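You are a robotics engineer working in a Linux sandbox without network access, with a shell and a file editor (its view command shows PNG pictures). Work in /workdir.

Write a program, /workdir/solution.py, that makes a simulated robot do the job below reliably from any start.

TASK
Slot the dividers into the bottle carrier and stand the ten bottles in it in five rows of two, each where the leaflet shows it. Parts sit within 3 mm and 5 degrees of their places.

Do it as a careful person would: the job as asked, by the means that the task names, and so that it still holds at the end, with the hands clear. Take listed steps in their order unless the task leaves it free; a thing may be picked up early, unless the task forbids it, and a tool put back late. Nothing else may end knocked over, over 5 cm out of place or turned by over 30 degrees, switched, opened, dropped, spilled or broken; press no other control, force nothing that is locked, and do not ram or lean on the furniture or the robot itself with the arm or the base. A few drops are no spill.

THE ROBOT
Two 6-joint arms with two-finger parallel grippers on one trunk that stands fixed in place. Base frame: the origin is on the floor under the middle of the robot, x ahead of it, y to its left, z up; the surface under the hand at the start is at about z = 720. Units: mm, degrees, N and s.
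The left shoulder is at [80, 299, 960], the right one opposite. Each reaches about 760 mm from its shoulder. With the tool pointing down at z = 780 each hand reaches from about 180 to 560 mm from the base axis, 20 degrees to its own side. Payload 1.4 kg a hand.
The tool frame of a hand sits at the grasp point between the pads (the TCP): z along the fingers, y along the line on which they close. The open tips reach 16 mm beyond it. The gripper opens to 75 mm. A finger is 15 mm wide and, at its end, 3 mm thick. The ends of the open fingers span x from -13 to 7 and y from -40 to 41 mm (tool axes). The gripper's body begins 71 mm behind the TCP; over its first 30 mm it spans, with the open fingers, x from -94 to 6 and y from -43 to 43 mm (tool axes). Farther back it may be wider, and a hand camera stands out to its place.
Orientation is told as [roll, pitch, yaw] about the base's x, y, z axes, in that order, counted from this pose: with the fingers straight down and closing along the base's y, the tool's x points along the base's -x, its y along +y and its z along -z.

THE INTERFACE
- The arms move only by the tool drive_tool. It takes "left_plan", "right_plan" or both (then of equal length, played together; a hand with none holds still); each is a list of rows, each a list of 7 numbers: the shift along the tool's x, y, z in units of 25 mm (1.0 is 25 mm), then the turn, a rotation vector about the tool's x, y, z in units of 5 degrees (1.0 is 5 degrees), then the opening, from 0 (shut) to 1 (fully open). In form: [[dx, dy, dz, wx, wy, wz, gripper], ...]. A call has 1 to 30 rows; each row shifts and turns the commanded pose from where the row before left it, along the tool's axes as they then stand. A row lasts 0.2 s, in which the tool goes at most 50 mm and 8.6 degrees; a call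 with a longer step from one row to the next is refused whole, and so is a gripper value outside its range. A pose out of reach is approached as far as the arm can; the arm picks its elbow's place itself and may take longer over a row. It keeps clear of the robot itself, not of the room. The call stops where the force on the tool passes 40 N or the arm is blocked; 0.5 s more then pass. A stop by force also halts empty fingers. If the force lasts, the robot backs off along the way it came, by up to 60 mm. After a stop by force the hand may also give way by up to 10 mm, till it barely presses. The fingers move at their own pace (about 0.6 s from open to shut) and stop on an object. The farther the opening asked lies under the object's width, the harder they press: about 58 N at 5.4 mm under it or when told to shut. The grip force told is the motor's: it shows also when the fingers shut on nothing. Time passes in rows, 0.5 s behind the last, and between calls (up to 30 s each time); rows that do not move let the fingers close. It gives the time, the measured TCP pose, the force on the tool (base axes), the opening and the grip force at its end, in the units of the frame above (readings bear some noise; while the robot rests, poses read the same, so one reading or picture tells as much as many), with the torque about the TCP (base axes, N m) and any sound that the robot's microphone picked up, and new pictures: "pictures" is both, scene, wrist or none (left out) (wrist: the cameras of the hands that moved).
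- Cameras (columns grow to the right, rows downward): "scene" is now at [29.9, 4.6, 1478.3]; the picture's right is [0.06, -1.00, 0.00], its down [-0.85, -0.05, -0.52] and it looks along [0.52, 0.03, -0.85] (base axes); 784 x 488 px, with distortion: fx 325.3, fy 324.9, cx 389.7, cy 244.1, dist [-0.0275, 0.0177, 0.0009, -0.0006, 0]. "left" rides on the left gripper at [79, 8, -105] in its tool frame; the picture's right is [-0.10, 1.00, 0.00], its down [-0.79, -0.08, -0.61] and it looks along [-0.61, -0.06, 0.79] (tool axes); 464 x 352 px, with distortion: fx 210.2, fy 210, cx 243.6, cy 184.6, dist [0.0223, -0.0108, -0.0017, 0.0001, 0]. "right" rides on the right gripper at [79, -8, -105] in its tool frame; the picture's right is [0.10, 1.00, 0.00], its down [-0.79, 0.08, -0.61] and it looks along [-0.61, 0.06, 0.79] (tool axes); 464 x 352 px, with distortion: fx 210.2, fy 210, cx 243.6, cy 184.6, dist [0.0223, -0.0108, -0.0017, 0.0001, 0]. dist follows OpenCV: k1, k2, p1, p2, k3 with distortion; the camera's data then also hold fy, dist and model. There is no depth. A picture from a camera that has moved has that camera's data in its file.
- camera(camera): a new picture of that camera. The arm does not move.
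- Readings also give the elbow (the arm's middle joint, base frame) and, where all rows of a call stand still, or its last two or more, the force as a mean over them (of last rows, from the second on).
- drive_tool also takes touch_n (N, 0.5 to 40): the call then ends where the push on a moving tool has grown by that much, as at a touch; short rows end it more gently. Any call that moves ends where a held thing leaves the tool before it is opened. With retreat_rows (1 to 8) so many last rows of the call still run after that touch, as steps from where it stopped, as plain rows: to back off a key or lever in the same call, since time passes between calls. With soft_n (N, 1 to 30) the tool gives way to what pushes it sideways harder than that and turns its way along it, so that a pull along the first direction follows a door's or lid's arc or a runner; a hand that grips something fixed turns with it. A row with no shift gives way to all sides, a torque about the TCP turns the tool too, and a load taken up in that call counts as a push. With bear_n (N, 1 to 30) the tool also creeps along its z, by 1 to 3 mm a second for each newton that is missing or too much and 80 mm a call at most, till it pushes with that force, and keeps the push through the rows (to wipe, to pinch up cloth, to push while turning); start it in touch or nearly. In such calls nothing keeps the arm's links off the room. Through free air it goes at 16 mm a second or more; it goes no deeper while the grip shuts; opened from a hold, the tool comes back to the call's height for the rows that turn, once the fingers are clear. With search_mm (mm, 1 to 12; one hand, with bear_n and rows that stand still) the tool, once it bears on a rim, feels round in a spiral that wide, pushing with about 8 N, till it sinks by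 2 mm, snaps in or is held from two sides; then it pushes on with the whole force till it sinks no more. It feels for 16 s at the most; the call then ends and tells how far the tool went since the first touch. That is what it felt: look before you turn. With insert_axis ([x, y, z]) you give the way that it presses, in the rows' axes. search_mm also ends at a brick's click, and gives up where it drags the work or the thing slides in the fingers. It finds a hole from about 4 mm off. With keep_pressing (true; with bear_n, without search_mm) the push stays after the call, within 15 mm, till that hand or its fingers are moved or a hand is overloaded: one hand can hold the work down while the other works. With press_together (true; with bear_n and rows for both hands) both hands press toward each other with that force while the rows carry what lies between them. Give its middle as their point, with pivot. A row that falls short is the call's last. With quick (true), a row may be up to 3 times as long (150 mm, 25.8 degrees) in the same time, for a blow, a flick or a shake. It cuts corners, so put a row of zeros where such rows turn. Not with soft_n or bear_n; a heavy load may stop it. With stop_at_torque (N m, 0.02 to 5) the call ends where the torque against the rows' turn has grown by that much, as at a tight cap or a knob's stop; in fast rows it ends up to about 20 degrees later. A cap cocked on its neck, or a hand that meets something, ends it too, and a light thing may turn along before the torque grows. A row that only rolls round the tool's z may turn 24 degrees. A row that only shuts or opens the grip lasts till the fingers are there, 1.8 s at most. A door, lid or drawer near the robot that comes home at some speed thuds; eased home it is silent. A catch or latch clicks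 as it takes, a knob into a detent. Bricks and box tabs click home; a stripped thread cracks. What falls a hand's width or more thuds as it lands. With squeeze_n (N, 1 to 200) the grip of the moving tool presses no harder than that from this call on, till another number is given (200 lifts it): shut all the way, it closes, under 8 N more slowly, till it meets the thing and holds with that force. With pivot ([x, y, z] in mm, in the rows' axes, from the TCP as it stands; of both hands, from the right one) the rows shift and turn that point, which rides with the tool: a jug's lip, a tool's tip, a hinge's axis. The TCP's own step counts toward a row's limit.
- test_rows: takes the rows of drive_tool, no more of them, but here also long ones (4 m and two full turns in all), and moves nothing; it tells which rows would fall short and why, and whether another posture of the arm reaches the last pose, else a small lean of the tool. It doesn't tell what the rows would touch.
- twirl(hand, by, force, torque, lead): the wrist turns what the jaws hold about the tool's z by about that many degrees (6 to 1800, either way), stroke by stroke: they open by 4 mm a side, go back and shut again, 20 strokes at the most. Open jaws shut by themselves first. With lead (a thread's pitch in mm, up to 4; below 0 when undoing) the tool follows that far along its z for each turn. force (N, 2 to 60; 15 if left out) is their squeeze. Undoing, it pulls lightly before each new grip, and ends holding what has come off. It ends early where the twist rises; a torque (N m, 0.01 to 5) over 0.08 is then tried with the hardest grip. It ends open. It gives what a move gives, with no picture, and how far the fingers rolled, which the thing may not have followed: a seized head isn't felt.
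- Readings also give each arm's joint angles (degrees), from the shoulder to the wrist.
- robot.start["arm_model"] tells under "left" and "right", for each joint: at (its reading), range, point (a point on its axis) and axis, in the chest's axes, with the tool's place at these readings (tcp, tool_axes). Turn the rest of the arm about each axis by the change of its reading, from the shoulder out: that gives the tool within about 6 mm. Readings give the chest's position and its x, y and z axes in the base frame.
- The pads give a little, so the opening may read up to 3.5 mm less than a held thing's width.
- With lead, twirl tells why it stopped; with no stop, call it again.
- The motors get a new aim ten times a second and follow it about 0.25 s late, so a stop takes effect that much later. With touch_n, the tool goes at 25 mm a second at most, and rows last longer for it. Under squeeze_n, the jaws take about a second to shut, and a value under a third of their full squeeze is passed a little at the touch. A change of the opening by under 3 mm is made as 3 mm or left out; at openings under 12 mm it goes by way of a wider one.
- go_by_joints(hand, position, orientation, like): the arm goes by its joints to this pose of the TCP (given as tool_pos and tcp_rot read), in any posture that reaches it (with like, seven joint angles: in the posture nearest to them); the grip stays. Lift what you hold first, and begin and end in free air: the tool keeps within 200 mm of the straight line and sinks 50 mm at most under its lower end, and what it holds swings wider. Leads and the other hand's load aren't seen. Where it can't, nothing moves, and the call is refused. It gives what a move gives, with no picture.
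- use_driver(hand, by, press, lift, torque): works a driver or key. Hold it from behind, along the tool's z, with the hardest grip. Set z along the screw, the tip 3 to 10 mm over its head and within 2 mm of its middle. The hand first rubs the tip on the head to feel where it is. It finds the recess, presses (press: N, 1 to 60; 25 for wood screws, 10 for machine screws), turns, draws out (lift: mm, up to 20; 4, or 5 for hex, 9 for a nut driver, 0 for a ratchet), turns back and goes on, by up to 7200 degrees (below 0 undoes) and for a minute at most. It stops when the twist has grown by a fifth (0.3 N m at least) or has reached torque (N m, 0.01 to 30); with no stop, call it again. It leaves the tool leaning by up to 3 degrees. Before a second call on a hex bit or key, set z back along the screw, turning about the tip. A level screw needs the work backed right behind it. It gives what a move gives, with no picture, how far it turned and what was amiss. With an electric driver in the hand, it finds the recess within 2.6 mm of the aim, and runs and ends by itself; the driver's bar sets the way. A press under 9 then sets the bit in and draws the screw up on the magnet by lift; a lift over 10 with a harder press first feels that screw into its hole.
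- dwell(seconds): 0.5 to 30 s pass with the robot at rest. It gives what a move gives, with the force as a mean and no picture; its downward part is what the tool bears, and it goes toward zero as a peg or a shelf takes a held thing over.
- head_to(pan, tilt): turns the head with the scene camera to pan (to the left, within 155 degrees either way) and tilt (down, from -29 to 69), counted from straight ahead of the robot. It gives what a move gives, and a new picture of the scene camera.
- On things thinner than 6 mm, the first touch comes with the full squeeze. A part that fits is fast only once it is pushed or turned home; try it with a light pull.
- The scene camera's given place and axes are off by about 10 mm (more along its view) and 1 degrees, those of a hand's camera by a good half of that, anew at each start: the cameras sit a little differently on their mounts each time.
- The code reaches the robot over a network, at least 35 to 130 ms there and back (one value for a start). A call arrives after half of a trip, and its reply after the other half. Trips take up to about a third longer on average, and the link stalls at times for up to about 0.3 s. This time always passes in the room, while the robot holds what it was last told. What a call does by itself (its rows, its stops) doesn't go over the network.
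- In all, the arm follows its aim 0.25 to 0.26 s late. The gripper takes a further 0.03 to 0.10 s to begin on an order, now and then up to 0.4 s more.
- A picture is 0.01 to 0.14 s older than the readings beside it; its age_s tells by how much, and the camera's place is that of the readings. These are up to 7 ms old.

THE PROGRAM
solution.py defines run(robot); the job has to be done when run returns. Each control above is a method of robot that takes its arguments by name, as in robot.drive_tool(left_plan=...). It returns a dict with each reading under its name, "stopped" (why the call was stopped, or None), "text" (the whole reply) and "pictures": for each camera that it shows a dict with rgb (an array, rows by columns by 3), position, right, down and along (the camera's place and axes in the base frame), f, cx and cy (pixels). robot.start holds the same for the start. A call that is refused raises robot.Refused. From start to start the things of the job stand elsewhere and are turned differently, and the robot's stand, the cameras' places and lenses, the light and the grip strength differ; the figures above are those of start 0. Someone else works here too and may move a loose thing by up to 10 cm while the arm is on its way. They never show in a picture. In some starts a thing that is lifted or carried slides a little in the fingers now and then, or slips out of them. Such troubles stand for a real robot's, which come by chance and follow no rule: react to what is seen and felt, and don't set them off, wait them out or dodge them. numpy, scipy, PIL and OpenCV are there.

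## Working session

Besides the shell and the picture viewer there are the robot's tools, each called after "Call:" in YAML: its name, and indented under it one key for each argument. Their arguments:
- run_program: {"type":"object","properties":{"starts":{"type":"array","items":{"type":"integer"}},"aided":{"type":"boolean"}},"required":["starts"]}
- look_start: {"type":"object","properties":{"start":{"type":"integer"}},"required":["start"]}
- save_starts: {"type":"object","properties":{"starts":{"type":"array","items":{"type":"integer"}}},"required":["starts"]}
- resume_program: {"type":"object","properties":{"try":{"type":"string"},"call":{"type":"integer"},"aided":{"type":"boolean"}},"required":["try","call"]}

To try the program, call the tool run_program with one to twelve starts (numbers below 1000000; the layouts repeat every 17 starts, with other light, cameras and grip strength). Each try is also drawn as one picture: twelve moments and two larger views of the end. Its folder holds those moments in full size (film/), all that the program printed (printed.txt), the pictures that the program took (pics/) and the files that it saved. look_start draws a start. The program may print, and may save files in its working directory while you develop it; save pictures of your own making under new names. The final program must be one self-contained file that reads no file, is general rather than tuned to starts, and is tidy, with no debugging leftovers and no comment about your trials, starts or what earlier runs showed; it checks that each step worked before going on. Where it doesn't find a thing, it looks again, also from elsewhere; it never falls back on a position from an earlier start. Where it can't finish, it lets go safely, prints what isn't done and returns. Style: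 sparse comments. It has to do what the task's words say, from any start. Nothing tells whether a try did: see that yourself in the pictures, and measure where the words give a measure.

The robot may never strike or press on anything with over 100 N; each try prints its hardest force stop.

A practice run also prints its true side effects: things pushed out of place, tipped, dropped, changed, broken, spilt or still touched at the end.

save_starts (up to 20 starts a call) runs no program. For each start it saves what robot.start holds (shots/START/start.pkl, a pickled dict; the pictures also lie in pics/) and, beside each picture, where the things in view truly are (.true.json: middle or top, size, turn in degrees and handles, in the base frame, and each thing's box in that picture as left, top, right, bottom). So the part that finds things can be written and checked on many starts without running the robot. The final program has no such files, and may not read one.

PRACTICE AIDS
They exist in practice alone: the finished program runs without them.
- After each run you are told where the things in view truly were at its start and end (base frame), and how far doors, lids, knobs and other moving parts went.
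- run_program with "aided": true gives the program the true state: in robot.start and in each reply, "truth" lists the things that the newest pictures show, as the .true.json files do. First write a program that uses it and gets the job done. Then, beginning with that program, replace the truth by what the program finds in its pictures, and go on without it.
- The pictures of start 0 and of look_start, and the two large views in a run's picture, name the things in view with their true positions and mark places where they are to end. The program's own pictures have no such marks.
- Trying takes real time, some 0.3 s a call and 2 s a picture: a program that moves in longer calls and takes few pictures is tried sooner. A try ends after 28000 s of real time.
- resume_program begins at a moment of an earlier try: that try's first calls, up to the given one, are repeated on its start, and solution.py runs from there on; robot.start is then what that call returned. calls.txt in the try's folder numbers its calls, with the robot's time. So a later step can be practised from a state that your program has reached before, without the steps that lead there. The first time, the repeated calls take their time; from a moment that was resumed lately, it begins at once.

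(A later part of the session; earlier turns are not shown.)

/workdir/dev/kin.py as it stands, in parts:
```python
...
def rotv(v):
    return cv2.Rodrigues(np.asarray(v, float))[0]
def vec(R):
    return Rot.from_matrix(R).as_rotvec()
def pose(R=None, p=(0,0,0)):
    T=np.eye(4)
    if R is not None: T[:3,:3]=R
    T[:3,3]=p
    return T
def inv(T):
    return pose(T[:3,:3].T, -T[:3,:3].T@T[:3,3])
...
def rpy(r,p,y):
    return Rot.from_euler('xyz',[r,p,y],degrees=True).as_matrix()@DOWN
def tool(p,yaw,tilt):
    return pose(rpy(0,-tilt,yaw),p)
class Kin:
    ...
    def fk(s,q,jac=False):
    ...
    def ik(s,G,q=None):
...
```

```bash
cd /workdir/dev; cat > ex1.py <<'E'
import pickle, time
np.set_printoptions(precision=2,suppress=True,linewidth=170)
def run(robot):
    st=robot.start
    K={h:Kin(st['arm_model'][h],np.array(st['chest position'])) for h in('left','right')}
    def meas(r,h): return pose(rpy(*r[h+'_tcp_rot']),r[h+'_tool_pos'])
    cmd={h:meas(st,h) for h in K}
    log=[]
    def rep(tag,r,h):
        M=meas(r,h)
        q=np.array(r[h+'_joint angles'])[K[h].idx]
        qc,e=K[h].ik(cmd[h],q)
        print(tag,r['time_s'],'err',M[:3,3]-cmd[h][:3,3],np.degrees(vec(M[:3,:3]@cmd[h][:3,:3].T)),'dq',q-qc,'F',r[h+'_ft_force'],r['stopped'])
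    def move(h,G,step=25,pics=None,hold=1,tag=''):
        A=cmd[h]; w=vec(A[:3,:3].T@G[:3,:3]); d=G[:3,3]-A[:3,3]
        n=int(max(1,np.ceil(np.linalg.norm(d)/step),np.ceil(np.degrees(np.linalg.norm(w))/6)))
        rows=[];P=A
        for i in range(1,n+1):
            Q=pose(A[:3,:3]@rotv(w*i/n),A[:3,3]+d*i/n); D=inv(P)@Q;P=Q
            rows.append([*(D[:3,3]/25),*(np.degrees(vec(D[:3,:3]))/5),1.0])
        rows+=[[0,0,0,0,0,0,1.0]]*hold
        kw={'pictures':pics} if pics else {}
        r=robot.drive_tool(**{h+'_plan':[[float(x) for x in a] for a in rows]},**kw)
        cmd[h]=G; rep(tag,r,h); log.append(r)
        return r
    print(st.get('truth'))
    h='left'
    r=move(h,tool([380,300,980],0,0),tag='a'); print(r['text'])
    for i in range(3): move(h,cmd[h],tag='zero')
    for ax in range(3):
        for s in (1,1,1,1,1,1,-1,-1,-1,-1,-1,-1,-1,-1):
            G=cmd[h].copy();G[ax,3]+=s;move(h,G,tag=f'ax{ax} {s}')
    move(h,tool([520,300,980],0,20),tag='b',pics='both')
    move(h,tool([580,300,940],0,30),tag='b',pics='wrist')
    move(h,tool([540,200,940],-90,0),tag='b',pics='both')
    move(h,tool([520,100,900],-90,0),tag='b',pics='both')
    move(h,tool([540,50,860],-90,20),tag='b',pics='both')
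    move(h,tool([540,50,860],-45,20),tag='b',pics='both')
    move(h,tool([520,30,850],0,20),tag='b',pics='both')
    move(h,tool([470,30,900],0,10),tag='b',pics='both')
    move(h,tool([470,120,960],0,20),tag='b')
    move(h,tool([530,200,900],80,20),tag='b',pics='both')
    move(h,tool([400,130,1000],0,0),tag='b')
    h='right'
    move(h,tool([400,-200,1000],70,40),tag='r',pics='both')
    move(h,tool([380,-20,1040],85,50),tag='r',pics='both')
    move(h,tool([480,-100,900],60,20),tag='r',pics='both')
    pickle.dump(log,open('log.pkl','wb'))
E
cat kin.py ex1.py > ../solution.py
```

```text
(no output)
```

Call:
run_program:
  starts: [1]
  aided: true

```text
start 1: the program ran to its end; ended at 80 s after 60 calls; force stops 0; side effects: none; picture: runs/003_start1/film.png
truly, at the start (base frame, mm): bottle carrier middle [559.0, -4.0, 771.0], turned -92.0 degrees; divider middle [565.0, 381.0, 760.0], turned -91.0 degrees; divider middle [564.0, 331.0, 760.0], turned -91.0 degrees; divider middle [562.0, 281.0, 760.0], turned -91.0 degrees; divider middle [561.0, 231.0, 760.0], turned -91.0 degrees; small black sports bottle middle [394.0, -378.0, 801.0], turned -1.0 degrees; small pink bottle middle [440.0, 309.0, 792.0], turned 36.0 degrees; small green bottle middle [568.0, -250.0, 798.0], turned 73.0 degrees; small blue bottle middle [395.0, -288.0, 793.0], turned 110.0 degrees; coral pocket flask middle [438.0, 223.0, 800.0], turned 147.0 degrees; small lilac bottle middle [565.0, -422.0, 798.0], turned -176.0 degrees; purple pocket flask middle [482.0, -248.0, 800.0], turned -139.0 degrees; small white bottle middle [442.0, 395.0, 799.0], turned -102.0 degrees; small yellow bottle middle [479.0, -420.0, 785.0], turned -65.0 degrees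; small grey bottle middle [536.0, -335.0, 787.0], turned -28.0 degrees; small bottle tray middle [481.0, -334.0, 726.0], turned -91.0 degrees
truly, at the end (base frame, mm): bottle carrier middle [559.0, -4.0, 771.0], turned -92.0 degrees; divider middle [565.0, 381.0, 760.0], turned -91.0 degrees; divider middle [564.0, 331.0, 760.0], turned -91.0 degrees; divider middle [562.0, 281.0, 760.0], turned -91.0 degrees; divider middle [561.0, 231.0, 760.0], turned -91.0 degrees; small black sports bottle middle [394.0, -378.0, 801.0], turned -1.0 degrees; small pink bottle middle [440.0, 309.0, 792.0], turned 36.0 degrees; small green bottle middle [568.0, -250.0, 798.0], turned 73.0 degrees; small blue bottle middle [395.0, -288.0, 793.0], turned 110.0 degrees; coral pocket flask middle [438.0, 223.0, 800.0], turned 147.0 degrees; small lilac bottle middle [565.0, -422.0, 798.0], turned -176.0 degrees; purple pocket flask middle [482.0, -248.0, 800.0], turned -139.0 degrees; small white bottle middle [442.0, 395.0, 799.0], turned -102.0 degrees; small grey bottle middle [536.0, -335.0, 787.0], turned -28.0 degrees; small bottle tray middle [481.0, -334.0, 726.0], turned -91.0 degrees; divider tray middle [528.0, 307.0, 732.0], turned -91.0 degrees
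-0.6 ] F [0.2, 0.3, -1.2] None
ax2 -1 40.6 err [ 1.1  0.5 -4.9] [-0.6  0.5 -0.3] dq [-0.29  0.56  0.39 -0.54 -0.6  -0.5 ] F [0.4, 0.6, 0.3] None
ax2 -1 41.6 err [ 1.3  0.6 -3.9] [-0.6  0.4 -0.3] dq [-0.29  0.57  0.15 -0.31 -0.6  -0.5 ] F [0.8, -0.1, 0.0] None
ax2 -1 42.6 err [ 1.4  0.5 -3. ] [-0.6  0.4 -0.3] dq [-0.29  0.58 -0.09 -0.08 -0.6  -0.5 ] F [1.2, 0.9, 0.8] None
ax2 -1 43.6 err [ 1.5  0.5 -2. ] [-0.6  0.4 -0.3] dq [-0.29  0.59 -0.33  0.05 -0.6  -0.5 ] F [1.6, 0.4, 0.6] None
ax2 -1 44.6 err [ 1.6  0.4 -1.2] [-0.6  0.3 -0.3] dq [-0.29  0.6  -0.57  0.28 -0.6  -0.5 ] F [1.6, 1.1, 0.6] None
ax2 -1 45.6 err [ 1.8  0.3 -0.3] [-0.6  0.3 -0.3] dq [-0.29  0.61 -0.71  0.4  -0.6  -0.5 ] F [1.8, -0.1, 1.2] None
ax2 -1 46.6 err [1.5 0.3 0.3] [-0.6  0.4 -0.3] dq [-0.29  0.61 -0.85  0.63 -0.6  -0.5 ] F [2.4, 0.1, 1.6] None
b 48.6 err [-7.3 -0.7  4.2] [-0.38  0.8  -0.33] dq [ 0.02 -1.    0.47  1.33 -0.39 -0.19] F [-4.4, 0.3, -1.6] None
b 50.0 err [-2.1 -0.5 12.3] [-0.17 -0.4  -0.3 ] dq [ 0.02 -1.05 -0.91  1.56 -0.29 -0.19] F [0.2, -0.3, 1.4] None
b 53.3 err [43.9 16.8 -0.1] [ -9.86 -14.3   22.45] dq [ -4.91 -10.09  20.52 -10.6   -3.48  18.49] F [-5.7, 0.9, -3.2] None
b 54.2 err [ 83.6 100.   52.8] [-12.27 -19.44  20.75] dq [-14.76 -15.12  19.22 -13.4   -3.38   7.1 ] F [-5.0, 1.3, -2.6] None
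b 55.8 err [ 46.5 122.1  26.2] [-3.9  -4.64 21.08] dq [-14.33 -13.84  21.82 -15.07  -0.62   7.31] F [6.2, -1.4, 1.7] None
b 58.3 err [ 46.7 124.3  26.3] [-5.26 -3.97 20.87] dq [-14.98  -9.69  13.45  -9.97  -1.13   6.89] F [3.8, -0.8, 0.4] None
b 60.7 err [ 59.7 114.7  35.8] [-6.24 -5.7  20.42] dq [-14.55  -8.07   8.19  -6.64  -1.12   6.8 ] F [-3.1, 1.5, -1.6] None
b 62.1 err [ 61.  104.6  21.9] [-4.57 -5.73 21.25] dq [-14.54  -8.97  12.    -9.45  -0.25   6.96] F [2.7, -0.5, -0.4] None
b 63.9 err [15.2 94.5 21.7] [-6.43 -4.71 21.99] dq [-13.7   -9.72  10.53  -6.08  -1.46   9.51] F [2.9, -1.0, 2.2] None
b 67.5 err [ -8.8 105.6  28.5] [-6.48 -7.36 20.09] dq [-14.54 -16.18  21.92 -12.03  -5.36   6.01] F [-5.9, 0.8, -1.1] None
b 71.1 err [16.9 77.7  4.4] [-4.69 -5.18 23.07] dq [-14.15 -12.23  17.66  -7.8   -2.5    9.04] F [0.3, -0.4, -1.8] None
r 74.7 err [-7.7 -6.  -1.5] [-1.06  1.41 -1.54] dq [-0.37 -1.07  1.07  0.99  1.2   1.  ] F [-1.7, 0.0, -1.3] None
r 77.2 err [-3.8 -8.8 -5. ] [-1.69  0.15 -0.4 ] dq [-0.3  -1.03  1.46  1.06  1.15 -0.96] F [-2.9, -2.3, -0.4] None
r 79.6 err [-2.4  4.5  3.2] [ 1.01 -0.46  1.44] dq [ 0.35 -0.96  0.97 -0.63 -1.1  -0.92] F [-4.3, -1.9, -1.4] None
```

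```bash
cd /workdir/runs/003_start1; ls . pics film; cut -c1-220 printed.txt | head -75; tail -16 calls.txt | cut -c1-300; python3 -c "
import pickle
L=pickle.load(open('log.pkl','rb'))
for r in L[47:51]: print(r['text'][:400].replace('\n',' | '), '....', r['text'][-300:].replace('\n',' | ')); print([k for k in r])
"
```

```text
.:
calls.txt
film
film.png
log.pkl
pics
printed.txt
solution.py

film:
00_0s.png
01_12s.png
02_23s.png
03_29s.png
04_41s.png
05_49s.png
06_54s.png
07_58s.png
08_62s.png
09_68s.png
10_77s.png
11_80s.png

pics:
000_left.json
000_left.png
000_right.json
000_right.png
000_scene.json
000_scene.png
055_left.json
055_left.png
055_scene.json
055_scene.png
056_left.json
056_left.png
057_left.json
057_left.png
057_scene.json
057_scene.png
058_left.json
058_left.png
058_scene.json
058_scene.png
059_left.json
059_left.png
059_scene.json
059_scene.png
060_left.json
060_left.png
060_scene.json
060_scene.png
061_left.json
061_left.png
061_scene.json
061_scene.png
062_left.json
062_left.png
062_scene.json
062_scene.png
064_left.json
064_left.png
064_scene.json
064_scene.png
066_right.json
066_right.png
066_scene.json
066_scene.png
067_right.json
067_right.png
067_scene.json
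067_scene.png
068_right.json
068_right.png
068_scene.json
068_scene.png
[{'name': 'bottle carrier', 'centre': [559.0, -4.0, 771.0], 'size': [320.0, 140.0, 102.0], 'yaw': -92.0, 'tilt': 0, 'foot_top_z': [720.0, 822.0]}, {'name': 'divider', 'centre': [565.0, 381.0, 760.0], 'size': [5.0, 127.0,
a 1.6 err [-0.2  0.6  0.9] [-0.6  -1.1  -0.31] dq [-0.38 -1.17  1.17 -1.09 -0.6  -0.68] F [-4.2, 0.3, -0.8] None
time_s: 1.6
left_tool_pos: [379.8, 300.6, 980.9]
left_tcp_rot: [-0.6, -1.1, -0.3]
left_ft_force: [-4.2, 0.3, -0.8]
left_moment: [-0.07, -0.06, -0.04]
left_gripper_width: 75.1
left_gripper_force: 0.0
left_joint angles: [-0.4, 19.3, 0.0, 81.5, 78.1, 89.4, -0.7]
left_elbow: [166.9, 301.1, 1209.0]
right_tool_pos: [306.8, -377.1, 975.1]
right_tcp_rot: [-0.5, 1.5, -0.7]
right_ft_force: [-0.5, 0.3, -0.3]
right_moment: [-0.01, 0.0, -0.02]
right_gripper_width: 75.1
right_gripper_force: 0.2
right_joint angles: [-14.5, 7.6, 0.0, 97.9, 75.9, 90.8, -13.8]
right_elbow: [113.0, -314.1, 1222.1]
left joints allow a turn about the tool's z of: [120.0, -120.0]
chest position: [-0.2, -0.1, 960.0]
chest axes: [[1.0, 0.0, 0.0], [0.0, 1.0, 0.0], [0.0, 0.0, 1.0]]
head pan, tilt: [0.1, 56.4]
zero 2.6 err [-1.2  0.7  1.1] [-0.6 -0.8 -0.2] dq [-0.28 -1.07  1.17 -0.89 -0.6  -0.58] F [-3.0, 0.8, -1.4] None
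zero 3.6 err [-1.1  0.6  1.1] [-0.6 -0.9 -0.2] dq [-0.28 -1.07  1.17 -0.89 -0.6  -0.58] F [-3.4, 0.2, -1.3] None
zero 4.6 err [-1.   0.6  1.1] [-0.6 -0.9 -0.2] dq [-0.28 -1.07  1.17 -0.89 -0.6  -0.58] F [-2.7, 0.6, -1.3] None
ax0 1 5.6 err [-2.1  0.6  1.3] [-0.6 -0.8 -0.3] dq [-0.28 -1.31  1.39 -0.88 -0.6  -0.58] F [-3.2, 0.5, -1.6] None
ax0 1 6.6 err [-1.6  0.5  1.4] [-0.6 -0.9 -0.3] dq [-0.28 -1.25  1.22 -0.87 -0.6  -0.58] F [-4.2, 0.4, -1.8] None
ax0 1 7.6 err [-1.2  0.5  1.7] [-0.6 -0.9 -0.3] dq [-0.28 -1.18  1.14 -0.76 -0.6  -0.58] F [-3.4, 0.9, -1.7] None
ax0 1 8.6 err [-1.3  0.4  1.7] [-0.6 -0.9 -0.3] dq [-0.28 -1.12  1.07 -0.75 -0.6  -0.58] F [-2.8, 0.6, -1.1] None
ax0 1 9.6 err [-1.1  0.2  1.6] [-0.6 -0.9 -0.3] dq [-0.28 -1.16  1.   -0.74 -0.6  -0.58] F [-3.5, -0.1, -1.6] None
ax0 1 10.6 err [-1.1  0.5  1. ] [-0.6 -0.8 -0.3] dq [-0.28 -1.1   1.14 -0.84 -0.6  -0.58] F [-4.3, 0.2, -2.3] None
ax0 -1 11.6 err [0.  0.5 1.2] [-0.6 -0.8 -0.3] dq [-0.28 -0.85  0.78 -0.72 -0.6  -0.58] F [-2.5, -0.1, -0.3] None
ax0 -1 12.6 err [1.  0.4 1.3] [-0.6 -0.8 -0.3] dq [-0.28 -0.61  0.46 -0.64 -0.6  -0.58] F [-2.1, 0.2, -1.0] None
ax0 -1 13.6 err [2.1 0.4 1.4] [-0.6 -0.8 -0.3] dq [-0.28 -0.38  0.04 -0.56 -0.61 -0.58] F [-0.3, 0.9, -0.2] None
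ax0 -1 14.7 err [3.1 0.4 1.4] [-0.6 -0.8 -0.3] dq [-0.28 -0.14 -0.28 -0.47 -0.61 -0.58] F [-0.4, -0.4, 0.4] None
ax0 -1 15.7 err [4.1 0.3 1.5] [-0.6 -0.8 -0.3] dq [-0.28  0.09 -0.6  -0.29 -0.6  -0.48] F [1.9, 0.4, 1.0] None
ax0 -1 16.7 err [5.  0.  1.7] [-0.6 -0.8 -0.3] dq [-0.28  0.33 -0.92 -0.2  -0.6  -0.48] F [2.3, 0.9, 0.3] None
ax0 -1 17.7 err [ 3.9 -0.1 -0.4] [-0.6 -0.3 -0.3] dq [-0.18  0.56 -0.75 -0.21 -0.6  -0.48] F [3.0, 0.5, 1.1] None
ax0 -1 18.7 err [ 3.5  0.2 -1.5] [-0.6  0.  -0.3] dq [-0.18  0.8  -0.67 -0.02 -0.6  -0.48] F [3.6, 1.1, 1.0] None
ax1 1 19.7 err [ 3.3 -0.6 -1.5] [-0.6  0.1 -0.3] dq [-0.12  0.8  -0.67 -0.02 -0.6  -0.42] F [2.0, 0.3, 0.7] None
ax1 1 20.7 err [ 3.2 -1.1 -1.7] [-0.6  0.1 -0.2] dq [-0.06  0.79 -0.67 -0.02 -0.6  -0.26] F [1.7, 0.1, 0.6] None
ax1 1 21.7 err [ 3.1 -1.8 -1.7] [-0.6  0.1 -0.2] dq [ 0.1   0.79 -0.67 -0.03 -0.6  -0.11] F [1.9, -0.2, -0.2] None
ax1 1 22.7 err [ 3.3 -2.2 -1.8] [-0.6  0.1 -0.1] dq [ 0.15  0.69 -0.66 -0.03 -0.6   0.05] F [1.1, -0.9, 0.6] None
ax1 1 23.7 err [ 3.2 -3.  -1.8] [-0.6  0.1  0. ] dq [ 0.21  0.69 -0.66 -0.03 -0.6   0.21] F [1.9, 0.6, 1.0] None
ax1 1 24.7 err [ 3.2 -3.7 -1.8] [-0.6  0.1  0. ] dq [ 0.37  0.68 -0.56 -0.03 -0.6   0.26] F [1.8, -0.9, 0.6] None
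ax1 -1 25.7 err [ 3.1 -2.8 -1.8] [-0.6  0.1  0. ] dq [ 0.21  0.69 -0.56 -0.03 -0.6   0.21] F [2.1, -0.4, 0.7] None
ax1 -1 26.7 err [ 3.1 -2.1 -1.8] [-0.6  0.1 -0.1] dq [ 0.05  0.69 -0.56 -0.03 -0.6   0.05] F [2.3, -0.8, 1.9] None
ax1 -1 27.7 err [ 3.1 -1.7 -1.8] [-0.6  0.1 -0.1] dq [-0.    0.69 -0.57 -0.03 -0.6  -0.11] F [1.7, -0.6, 0.6] None
ax1 -1 28.7 err [ 2.8 -1.  -1.7] [-0.6  0.1 -0.2] dq [-0.06  0.7  -0.57 -0.02 -0.6  -0.26] F [2.2, 0.0, 0.8] None
ax1 -1 29.7 err [ 3.1 -0.6 -1.7] [-0.6  0.1 -0.3] dq [-0.12  0.7  -0.57 -0.02 -0.6  -0.32] F [2.4, 0.6, 0.3] None
ax1 -1 30.7 err [ 3.   0.3 -1.7] [-0.6  0.1 -0.3] dq [-0.27  0.7  -0.57 -0.02 -0.6  -0.48] F [2.9, 0.5, 1.1] None
ax1 -1 31.7 err [ 3.   1.  -1.7] [-0.6  0.1 -0.3] dq [-0.33  0.7  -0.58 -0.02 -0.6  -0.64] F [2.0, 0.7, 0.0] None
ax1 -1 32.7 err [ 2.9  0.8 -1.6] [-0.6  0.1 -0.2] dq [-0.29  0.7  -0.57 -0.02 -0.6  -0.59] F [1.4, 1.3, 1.1] None
ax2 1 33.7 err [ 2.7  0.7 -2.6] [-0.6  0.1 -0.2] dq [-0.29  0.69 -0.24 -0.25 -0.6  -0.59] F [1.6, 0.4, 1.0] None
ax2 1 34.7 err [ 2.5  0.7 -3.5] [-0.6  0.2 -0.2] dq [-0.29  0.68  0.   -0.48 -0.6  -0.59] F [1.9, -0.2, 0.7] None
ax2 1 35.7 err [ 2.2  0.6 -4.5] [-0.6  0.2 -0.2] dq [-0.29  0.67  0.24 -0.61 -0.6  -0.59] F [-0.3, 0.1, 0.0] None
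ax2 1 36.7 err [ 2.2  0.5 -5.4] [-0.6  0.2 -0.2] dq [-0.3   0.64  0.51 -0.85 -0.6  -0.5 ] F [-0.1, 0.6, -0.9] None
ax2 1 37.7 err [ 1.9  0.5 -6.3] [-0.6  0.3 -0.2] dq [-0.3   0.63  0.66 -0.99 -0.6  -0.5 ] F [0.0, 0.6, -1.3] None
ax2 1 38.6 err [ 1.   0.7 -7. ] [-0.6  0.5 -0.2] dq [-0.3   0.61  0.91 -1.02 -0.6  -0.6 ] F [-0.9, 0.1, -1.1] None
ax2 -1 39.6 err [ 1.   0.7 -6. ] [-0.6  0.5 -0.2] dq [-0.3   0.53  0.66 -0.79 -0.6  -0.6 ] F [0.2, 0.3, -1.2] None
ax2 -1 40.6 err [ 1.1  0.5 -4.9] [-0.6  0.5 -0.3] dq [-0.29  0.56  0.39 -0.54 -0.6  -0.5 ] F [0.4, 0.6, 0.3] None
ax2 -1 41.6 err [ 1.3  0.6 -3.9] [-0.6  0.4 -0.3] dq [-0.29  0.57  0.15 -0.31 -0.6  -0.5 ] F [0.8, -0.1, 0.0] None
ax2 -1 42.6 err [ 1.4  0.5 -3. ] [-0.6  0.4 -0.3] dq [-0.29  0.58 -0.09 -0.08 -0.6  -0.5 ] F [1.2, 0.9, 0.8] None
ax2 -1 43.6 err [ 1.5  0.5 -2. ] [-0.6  0.4 -0.3] dq [-0.29  0.59 -0.33  0.05 -0.6  -0.5 ] F [1.6, 0.4, 0.6] None
ax2 -1 44.6 err [ 1.6  0.4 -1.2] [-0.6  0.3 -0.3] dq [-0.29  0.6  -0.57  0.28 -0.6  -0.5 ] F [1.6, 1.1, 0.6] None
ax2 -1 45.6 err [ 1.8  0.3 -0.3] [-0.6  0.3 -0.3] dq [-0.29  0.61 -0.71  0.4  -0.6  -0.5 ] F [1.8, -0.1, 1.2] None
ax2 -1 46.6 err [1.5 0.3 0.3] [-0.6  0.4 -0.3] dq [-0.29  0.61 -0.85  0.63 -0.6  -0.5 ] F [2.4, 0.1, 1.6] None
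b 48.6 err [-7.3 -0.7  4.2] [-0.38  0.8  -0.33] dq [ 0.02 -1.    0.47  1.33 -0.39 -0.19] F [-4.4, 0.3, -1.6] None
b 50.0 err [-2.1 -0.5 12.3] [-0.17 -0.4  -0.3 ] dq [ 0.02 -1.05 -0.91  1.56 -0.29 -0.19] F [0.2, -0.3, 1.4] None
b 53.3 err [43.9 16.8 -0.1] [ -9.86 -14.3   22.45] dq [ -4.91 -10.09  20.52 -10.6   -3.48  18.49] F [-5.7, 0.9, -3.2] None
b 54.2 err [ 83.6 100.   52.8] [-12.27 -19.44  20.75] dq [-14.76 -15.12  19.22 -13.4   -3.38   7.1 ] F [-5.0, 1.3, -2.6] None
b 55.8 err [ 46.5 122.1  26.2] [-3.9  -4.64 21.08] dq [-14.33 -13.84  21.82 -15.07  -0.62   7.31] F [6.2, -1.4, 1.7] None
b 58.3 err [ 46.7 124.3  26.3] [-5.26 -3.97 20.87] dq [-14.98  -9.69  13.45  -9.97  -1.13   6.89] F [3.8, -0.8, 0.4] None
b 60.7 err [ 59.7 114.7  35.8] [-6.24 -5.7  20.42] dq [-14.55  -8.07   8.19  -6.64  -1.12   6.8 ] F [-3.1, 1.5, -1.6] None
45 45.6 s drive_tool
46 46.6 s drive_tool
47 48.6 s drive_tool
48 50.0 s drive_tool
49 53.3 s drive_tool
50 54.2 s drive_tool
51 55.8 s drive_tool
52 58.3 s drive_tool
53 60.7 s drive_tool
54 62.1 s drive_tool
55 63.9 s drive_tool
56 67.5 s drive_tool
57 71.1 s drive_tool
58 74.7 s drive_tool
59 77.2 s drive_tool
60 79.6 s drive_tool
time_s: 50.0 | left_tool_pos: [577.9, 299.5, 952.3] | left_tcp_rot: [-0.2, -30.4, -0.2] | left_ft_force: [0.2, -0.3, 1.4] | left_moment: [0.01, 0.08, -0.06] | left_gripper_width: 75.1 | left_gripper_force: 0.0 | left_joint angles: [0.0, 37.9, 0.0, 62.8, 48.9, 89.7, -0.2] | left_elbow: [242.1, 299.9, 1168.0] | right_tool_pos: [306.8, -377.1, 975.1] | right_tcp_rot: [-0.5, 1.5, -0.7] | right_ft_force: [0.4, -0.3, 0.2] | ri .... rce: 0.0 | right_joint angles: [-14.5, 7.6, 0.0, 97.9, 75.9, 90.8, -13.8] | right_elbow: [113.0, -314.1, 1222.1] | left joints allow a turn about the tool's z of: [120.0, -120.0] | chest position: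 [-0.2, -0.1, 960.0] | chest axes: [[1.0, 0.0, 0.0], [0.0, 1.0, 0.0], [0.0, 0.0, 1.0]] | head pan, tilt: [0.1, 56.4]
['stopped', 'text', 'time_s', 'left_tool_pos', 'left_tcp_rot', 'left_ft_force', 'left_moment', 'left_gripper_width', 'left_gripper_force', 'left_joint angles', 'left_elbow', 'right_tool_pos', 'right_tcp_rot', 'right_ft_force', 'right_moment', 'right_gripper_width', 'right_gripper_force', 'right_joint angles', 'right_elbow', "left joints allow a turn about the tool's z of", 'chest position', 'chest axes', 'head pan, tilt', 'truth', 'pictures']
time_s: 53.3 | left_tool_pos: [583.9, 216.8, 939.9] | left_tcp_rot: [12.2, -12.3, -68.7] | left_ft_force: [-5.7, 0.9, -3.2] | left_moment: [-0.09, -0.44, 0.0] | left_gripper_width: 75.1 | left_gripper_force: 0.0 | left_joint angles: [11.8, 57.8, 0.0, 27.9, 77.4, 86.6, -55.0] | left_elbow: [297.9, 250.0, 1100.8] | left hand out of reach, approached as far as the arm can: row 13 (row 13: joint 4 at its end (1 is at t .... r_force: 0.1 | right_joint angles: [-14.5, 7.6, 0.0, 97.9, 75.9, 90.8, -13.8] | right_elbow: [113.0, -314.1, 1222.1] | left joints allow a turn about the tool's z of: [60.0, 0.0] | chest position: [-0.2, -0.1, 960.0] | chest axes: [[1.0, 0.0, 0.0], [0.0, 1.0, 0.0], [0.0, 0.0, 1.0]] | head pan, tilt: [0.1, 56.4]
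['stopped', 'text', 'time_s', 'left_tool_pos', 'left_tcp_rot', 'left_ft_force', 'left_moment', 'left_gripper_width', 'left_gripper_force', 'left_joint angles', 'left_elbow', 'left hand out of reach, approached as far as the arm can', 'right_tool_pos', 'right_tcp_rot', 'right_ft_force', 'right_moment', 'right_gripper_width', 'right_gripper_force', 'right_joint angles', 'right_elbow', "left joints allow a turn about the tool's z of", 'chest position', 'chest axes', 'head pan, tilt', 'truth', 'pictures']
time_s: 54.2 | left_tool_pos: [603.6, 200.0, 952.8] | left_tcp_rot: [17.2, -15.3, -71.3] | left_ft_force: [-5.0, 1.3, -2.6] | left_moment: [-0.17, -0.62, -0.03] | left_gripper_width: 75.1 | left_gripper_force: 0.2 | left_joint angles: [13.2, 59.1, 0.0, 23.7, 74.6, 86.7, -55.2] | left_elbow: [300.0, 243.9, 1096.0] | left hand out of reach, approached as far as the arm can: row 1 (row 1: joint 4 at its end (1 is at t .... r_force: 0.1 | right_joint angles: [-14.5, 7.6, 0.0, 97.9, 75.9, 90.8, -13.8] | right_elbow: [113.0, -314.1, 1222.1] | left joints allow a turn about the tool's z of: [60.0, 0.0] | chest position: [-0.2, -0.1, 960.0] | chest axes: [[1.0, 0.0, 0.0], [0.0, 1.0, 0.0], [0.0, 0.0, 1.0]] | head pan, tilt: [0.1, 56.4]
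['stopped', 'text', 'time_s', 'left_tool_pos', 'left_tcp_rot', 'left_ft_force', 'left_moment', 'left_gripper_width', 'left_gripper_force', 'left_joint angles', 'left_elbow', 'left hand out of reach, approached as far as the arm can', 'right_tool_pos', 'right_tcp_rot', 'right_ft_force', 'right_moment', 'right_gripper_width', 'right_gripper_force', 'right_joint angles', 'right_elbow', "left joints allow a turn about the tool's z of", 'chest position', 'chest axes', 'head pan, tilt', 'truth', 'pictures']
time_s: 55.8 | left_tool_pos: [586.5, 172.1, 886.2] | left_tcp_rot: [4.2, -24.6, -70.5] | left_ft_force: [6.2, -1.4, 1.7] | left_moment: [0.04, 0.01, 0.0] | left_gripper_width: 75.1 | left_gripper_force: 0.0 | left_joint angles: [11.7, 57.9, 0.0, 40.0, 65.1, 71.5, -55.1] | left_elbow: [299.0, 251.0, 1100.1] | right_tool_pos: [306.8, -377.1, 975.1] | right_tcp_rot: [-0.5, 1.5, -0.7] | right_ft_force: [-0.8, -0.9, -0.3] |  .... force: 0.1 | right_joint angles: [-14.5, 7.6, 0.0, 97.9, 75.9, 90.8, -13.8] | right_elbow: [113.0, -314.1, 1222.1] | left joints allow a turn about the tool's z of: [60.0, -30.0] | chest position: [-0.2, -0.1, 960.0] | chest axes: [[1.0, 0.0, 0.0], [0.0, 1.0, 0.0], [0.0, 0.0, 1.0]] | head pan, tilt: [0.1, 56.4]
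['stopped', 'text', 'time_s', 'left_tool_pos', 'left_tcp_rot', 'left_ft_force', 'left_moment', 'left_gripper_width', 'left_gripper_force', 'left_joint angles', 'left_elbow', 'right_tool_pos', 'right_tcp_rot', 'right_ft_force', 'right_moment', 'right_gripper_width', 'right_gripper_force', 'right_joint angles', 'right_elbow', "left joints allow a turn about the tool's z of", 'chest position', 'chest axes', 'head pan, tilt', 'truth', 'pictures']
```

View /workdir/runs/003_start1/film.png

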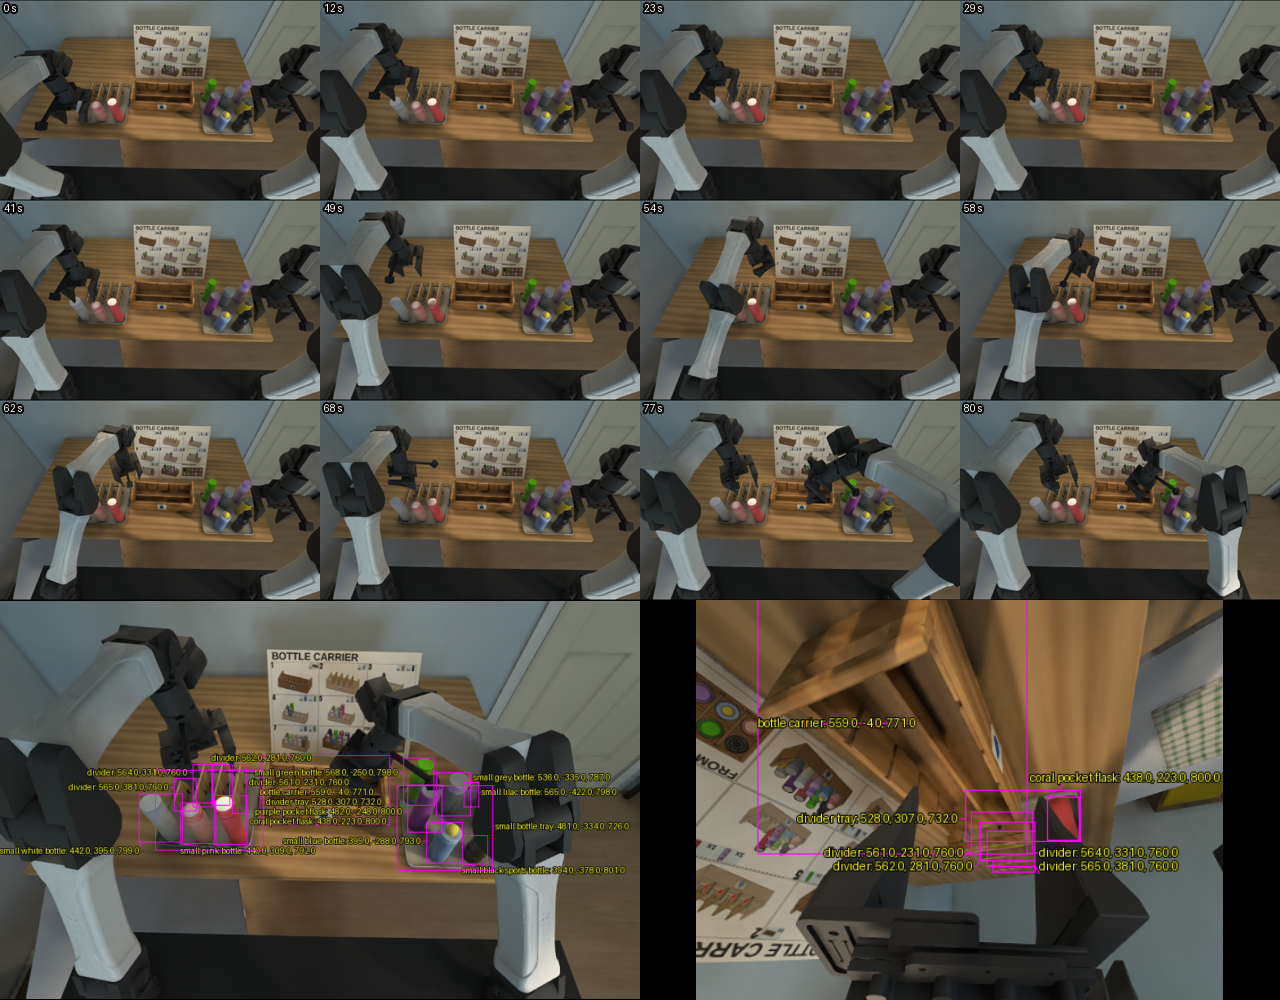

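```bash
cd /workdir; cat > dev/mont.py <<'E'
import cv2,sys,numpy as np
def mont(ims,cols,s=1,out='/workdir/v/m.png',names=None):
    ims=[cv2.resize(i,None,fx=s,fy=s,interpolation=cv2.INTER_CUBIC) for i in ims]
    H=max(i.shape[0] for i in ims);W=max(i.shape[1] for i in ims)
    rows=(len(ims)+cols-1)//cols
    M=np.zeros((H*rows,W*cols,3),np.uint8)
    for k,i in enumerate(ims):
        if names: cv2.putText(i,str(names[k]),(4,14),0,.5,(0,255,255),1)
        M[k//cols*H:k//cols*H+i.shape[0],k%cols*W:k%cols*W+i.shape[1]]=i
    cv2.imwrite(out,M)
if __name__=='__main__':
    f=sys.argv[3:]
    ims=[cv2.imread(x) for x in f]
    ims=[i[::-1,::-1].copy() if i.shape[1]==464 else i for i in ims]
    mont(ims,int(sys.argv[1]),float(sys.argv[2]),names=[x.split('/')[-1] for x in f])
E
cd runs/003_start1/pics; python3 /workdir/dev/mont.py 3 1.4 055_left.png 056_left.png 059_left.png 060_left.png 061_left.png 064_left.png 066_right.png 067_right.png 068_right.png
```

```text
(no output)
```

View /workdir/v/m.png

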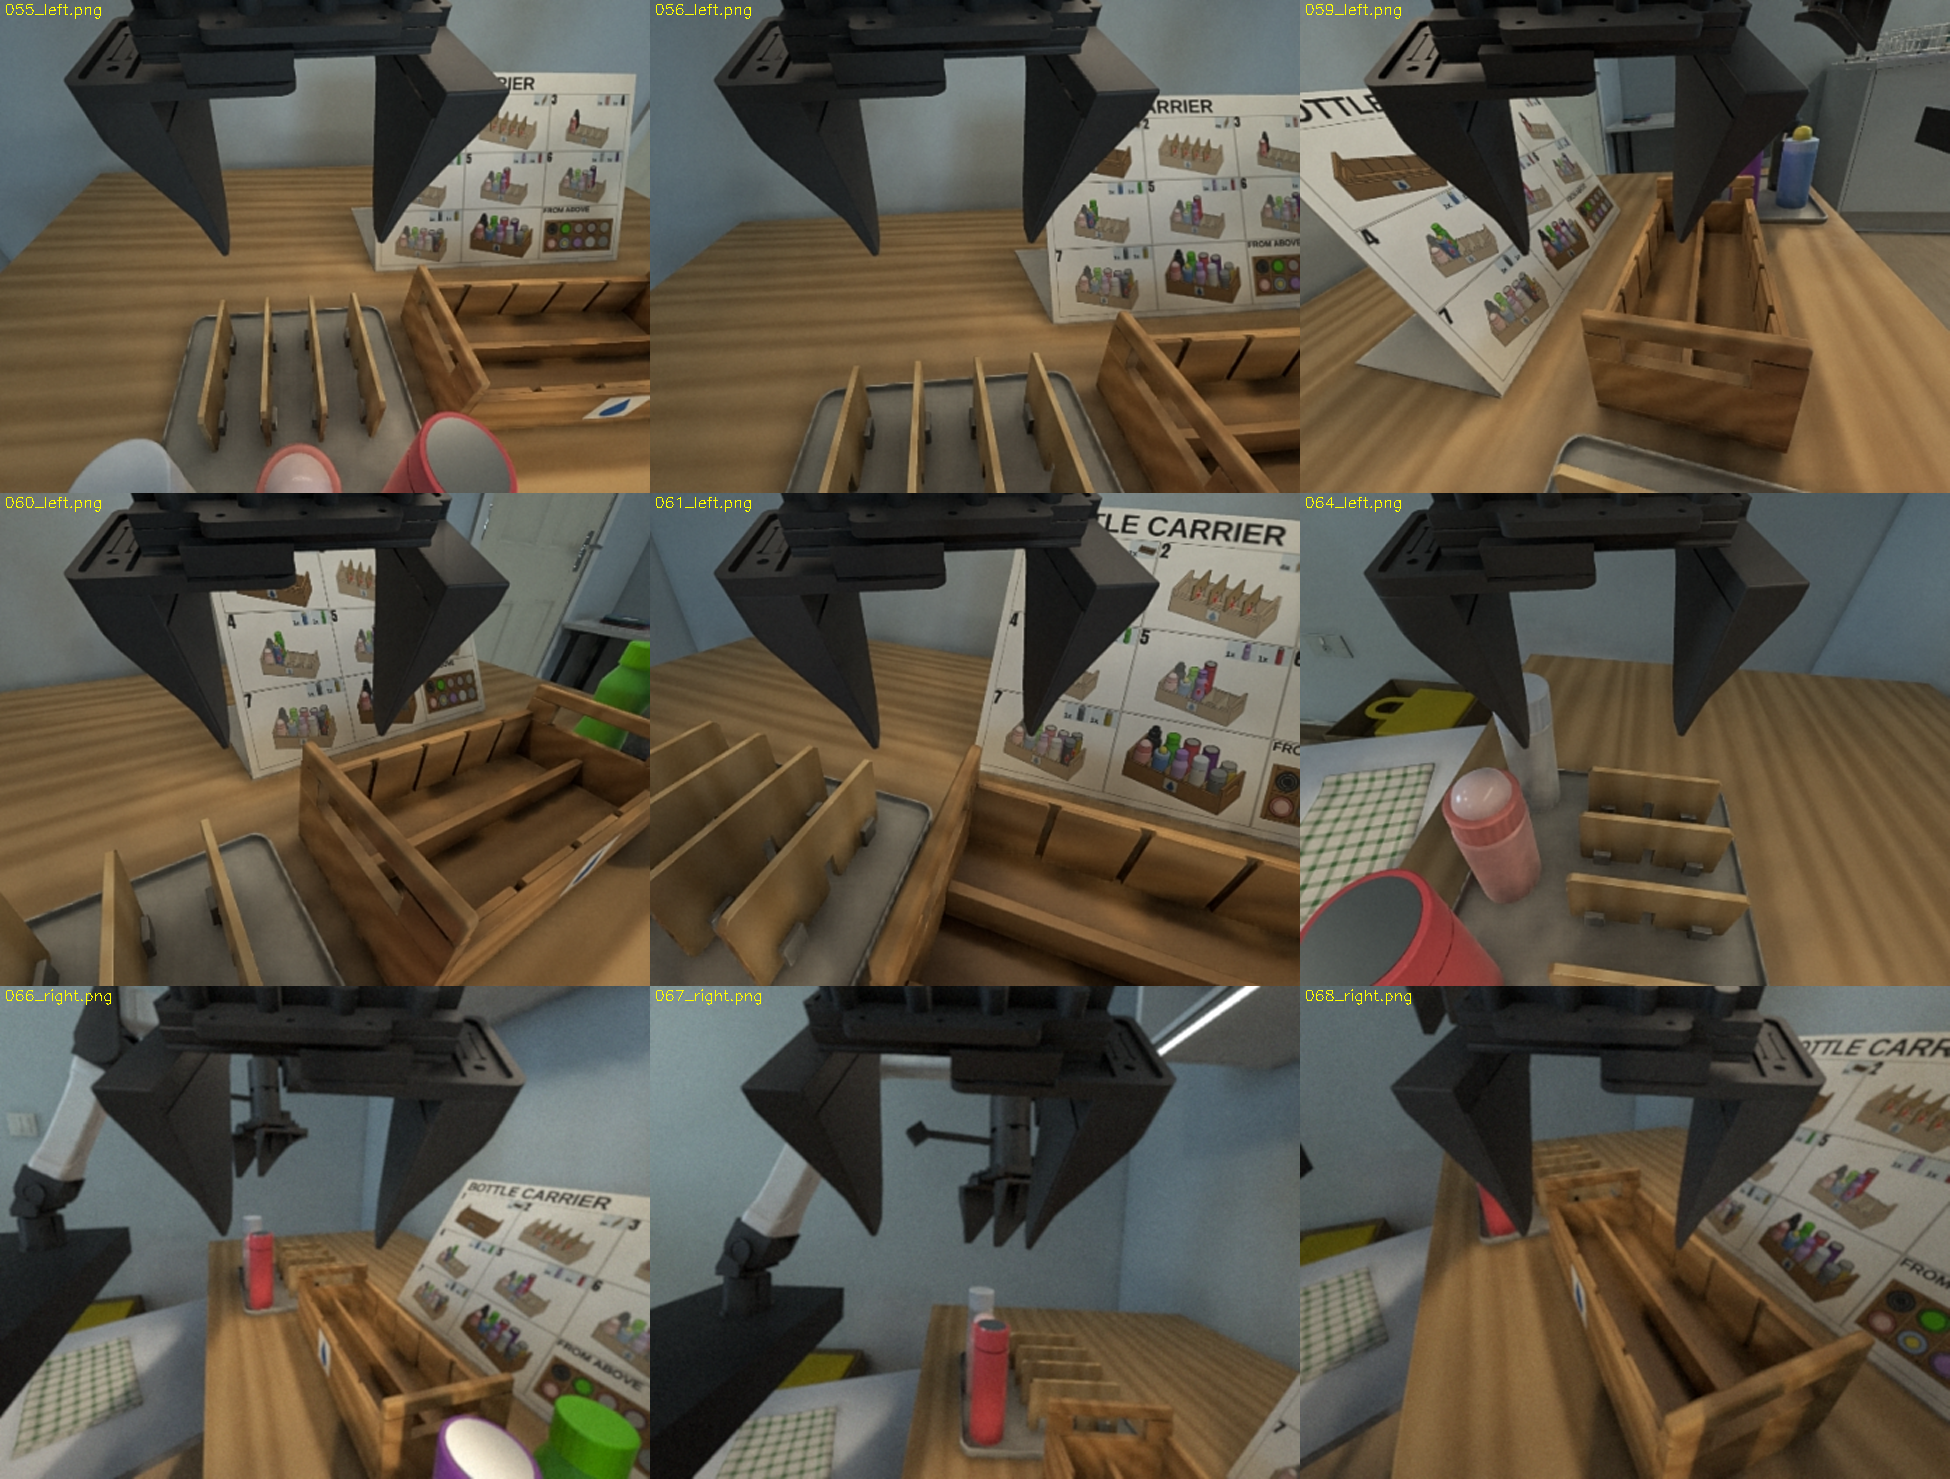

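```bash
cd /workdir/dev; python3 -c "
import pickle
L=pickle.load(open('../runs/003_start1/log.pkl','rb'))
for r in L[48:50]: print(r['left hand out of reach, approached as far as the arm can'])
"
cat > mv0.py <<'E'
import pickle, time
np.set_printoptions(precision=2,suppress=True,linewidth=170)
class Ex:
    def __init__(s,robot):
        s.robot=robot; st=s.r=robot.start
        s.K={h:Kin(st['arm_model'][h],np.array(st['chest position'])) for h in('left','right')}
        s.cmd={h:s.meas(h) for h in s.K}; s.g={h:1.0 for h in s.K}
        s.qc={h:s.K[h].ik(s.cmd[h])[0] for h in s.K}
        s.log=[]
    def meas(s,h): return pose(rpy(*s.r[h+'_tcp_rot']),s.r[h+'_tool_pos'])
    def q(s,h): return np.array(s.r[h+'_joint angles'])[s.K[h].idx]
    def path(s,h,P,pics=None,tag='',quiet=False,**kw):
        rows=[];A=s.cmd[h];q=s.qc[h]
        for Q in P:
            q,e=s.K[h].ik(Q,q)
            if e>.5 or q[2]<32:
                print('UNREACHABLE',tag,Q[:3,3],q,e); return None
            D=inv(A)@Q;A=Q
            rows.append([float(x) for x in (*(D[:3,3]/25),*(np.degrees(vec(D[:3,:3]))/5),s.g[h])])
        while rows:
            k=dict(kw)
            if pics and len(rows)<=30: k['pictures']=pics
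            s.r=r=s.robot.drive_tool(**{h+'_plan':rows[:30]},**k); rows=rows[30:]
        s.cmd[h]=A;s.qc[h]=q;M=s.meas(h)
        r['cmd']={k:v.copy() for k,v in s.cmd.items()}; r['tag']=tag; s.log.append(r)
        ex={k:v for k,v in r.items() if k not in s.robot.start and k not in('cmd','tag') and 'allow' not in k}
        if not quiet: print(tag,r['time_s'],'err',M[:3,3]-A[:3,3],'dq',s.q(h)-q,'F',r[h+'_ft_force'],'w',r[h+'_gripper_width'],r['stopped'],ex)
        return r
    def line(s,A,G,step=25):
        w=vec(A[:3,:3].T@G[:3,:3]); d=G[:3,3]-A[:3,3]
        n=int(max(1,np.ceil(np.linalg.norm(d)/step),np.ceil(np.degrees(np.linalg.norm(w))/6)))
        return [pose(A[:3,:3]@rotv(w*i/n),A[:3,3]+d*i/n) for i in range(1,n+1)]
    def move(s,h,G,step=25,hold=2,**kw):
        return s.path(h,s.line(s.cmd[h],G,step)+[G]*hold,**kw)
    def jmove(s,h,G,hold=2,**kw):
        q0=s.qc[h];q,e=s.K[h].ik(G,q0)
        if e>.5 or q[2]<32:
            print('UNREACHABLE',kw.get('tag'),G[:3,3],q,e); return None
        n=int(max(np.abs(q-q0).max()/4,np.linalg.norm(G[:3,3]-s.cmd[h][:3,3])/25))+1
        return s.path(h,[s.K[h].fk(q0+(q-q0)*i/n) for i in range(1,n)]+[G]*(hold+1),**kw)
    def save(s): pickle.dump([s.robot.start]+s.log,open('log.pkl','wb'))
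E
cat > ex2.py <<'E'
def run(robot):
    E=Ex(robot)
    tr={}
    for t in robot.start['truth']: tr.setdefault(t['name'],[]).append(t)
    c=tr['bottle carrier'][0]; C=pose(rotv([0,0,np.radians(c['yaw']+90)]),[*c['centre'][:2],720])
    for h,sg in (('left',1),('right',-1)):
        home=E.cmd[h]
        E.jmove(h,tool([380,sg*200,1000],0,0),tag='up')
        for i,(x,y,z,yaw,tilt) in enumerate([(-130,100,260,0,0),(-60,110,200,-60,15),(-30,100,140,-70,15),(-60,60,130,-95,10),(-80,20,130,-95,10),(-60,60,130,-40,20),(-80,90,130,0,15),(-70,30,120,0,25),(-110,30,70,0,25),(-110,0,50,-10,45),(-140,0,140,-10,10),(-110,60,140,40,10),(-90,90,140,70,10),(-140,60,240,0,0)]):
            E.jmove(h,C@tool([x,sg*y,z],sg*yaw,tilt),pics='both' if i in(4,9,12) else 'wrist',tag=f'{h}{i}')
        E.jmove(h,tool([380,sg*200,1000],0,0),tag='up')
        for i,(x,y,z,yaw,tilt) in enumerate([(420,320,980,0,10),(520,320,940,0,15),(500,250,930,60,20),(500,420,930,-60,20),(340,420,940,-30,25),(340,320,900,0,35),(340,200,880,30,35),(340,200,980,0,0)]):
            E.jmove(h,tool([x,sg*y,z],sg*yaw,tilt),pics='wrist',tag=f'{h}b{i}')
        E.jmove(h,tool([250,sg*450,1000],0,0),tag='home',pics='both')
    E.jmove('left',tool([330,80,950],0,0),tag='hand')
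    E.jmove('right',tool([300,-50,1030],90,50),tag='hand',pics='both')
    E.jmove('left',tool([330,120,950],70,0),tag='hand')
    E.move('right',E.cmd['right'],tag='hand',pics='both')
    E.g['left']=0
    E.jmove('left',tool([330,120,950],-90,0),tag='hand',pics='wrist')
    E.move('right',E.cmd['right'],tag='hand',pics='both')
    E.save()
E
cat kin.py mv0.py ex2.py > ../solution.py
python3 - <<'E'
import pickle,cv2,numpy as np
from mont import mont
ims=[];n=[]
for s in range(17):
    p=pickle.load(open(f'../shots/{s}/start.pkl','rb'))['pictures']
    for c in('left','right'): ims.append(p[c]['rgb'][::-1,::-1,::-1][40:270,80:400].copy());n.append(f'{s}{c}')
mont(ims,6,1,names=n)
E
```

```text
row 13 (row 13: joint 4 at its end (1 is at the shoulder); short by 4.0 mm and 3.0 degrees)
row 1 (row 1: joint 4 at its end (1 is at the shoulder); short by 10.0 mm and 0.0 degrees)
```

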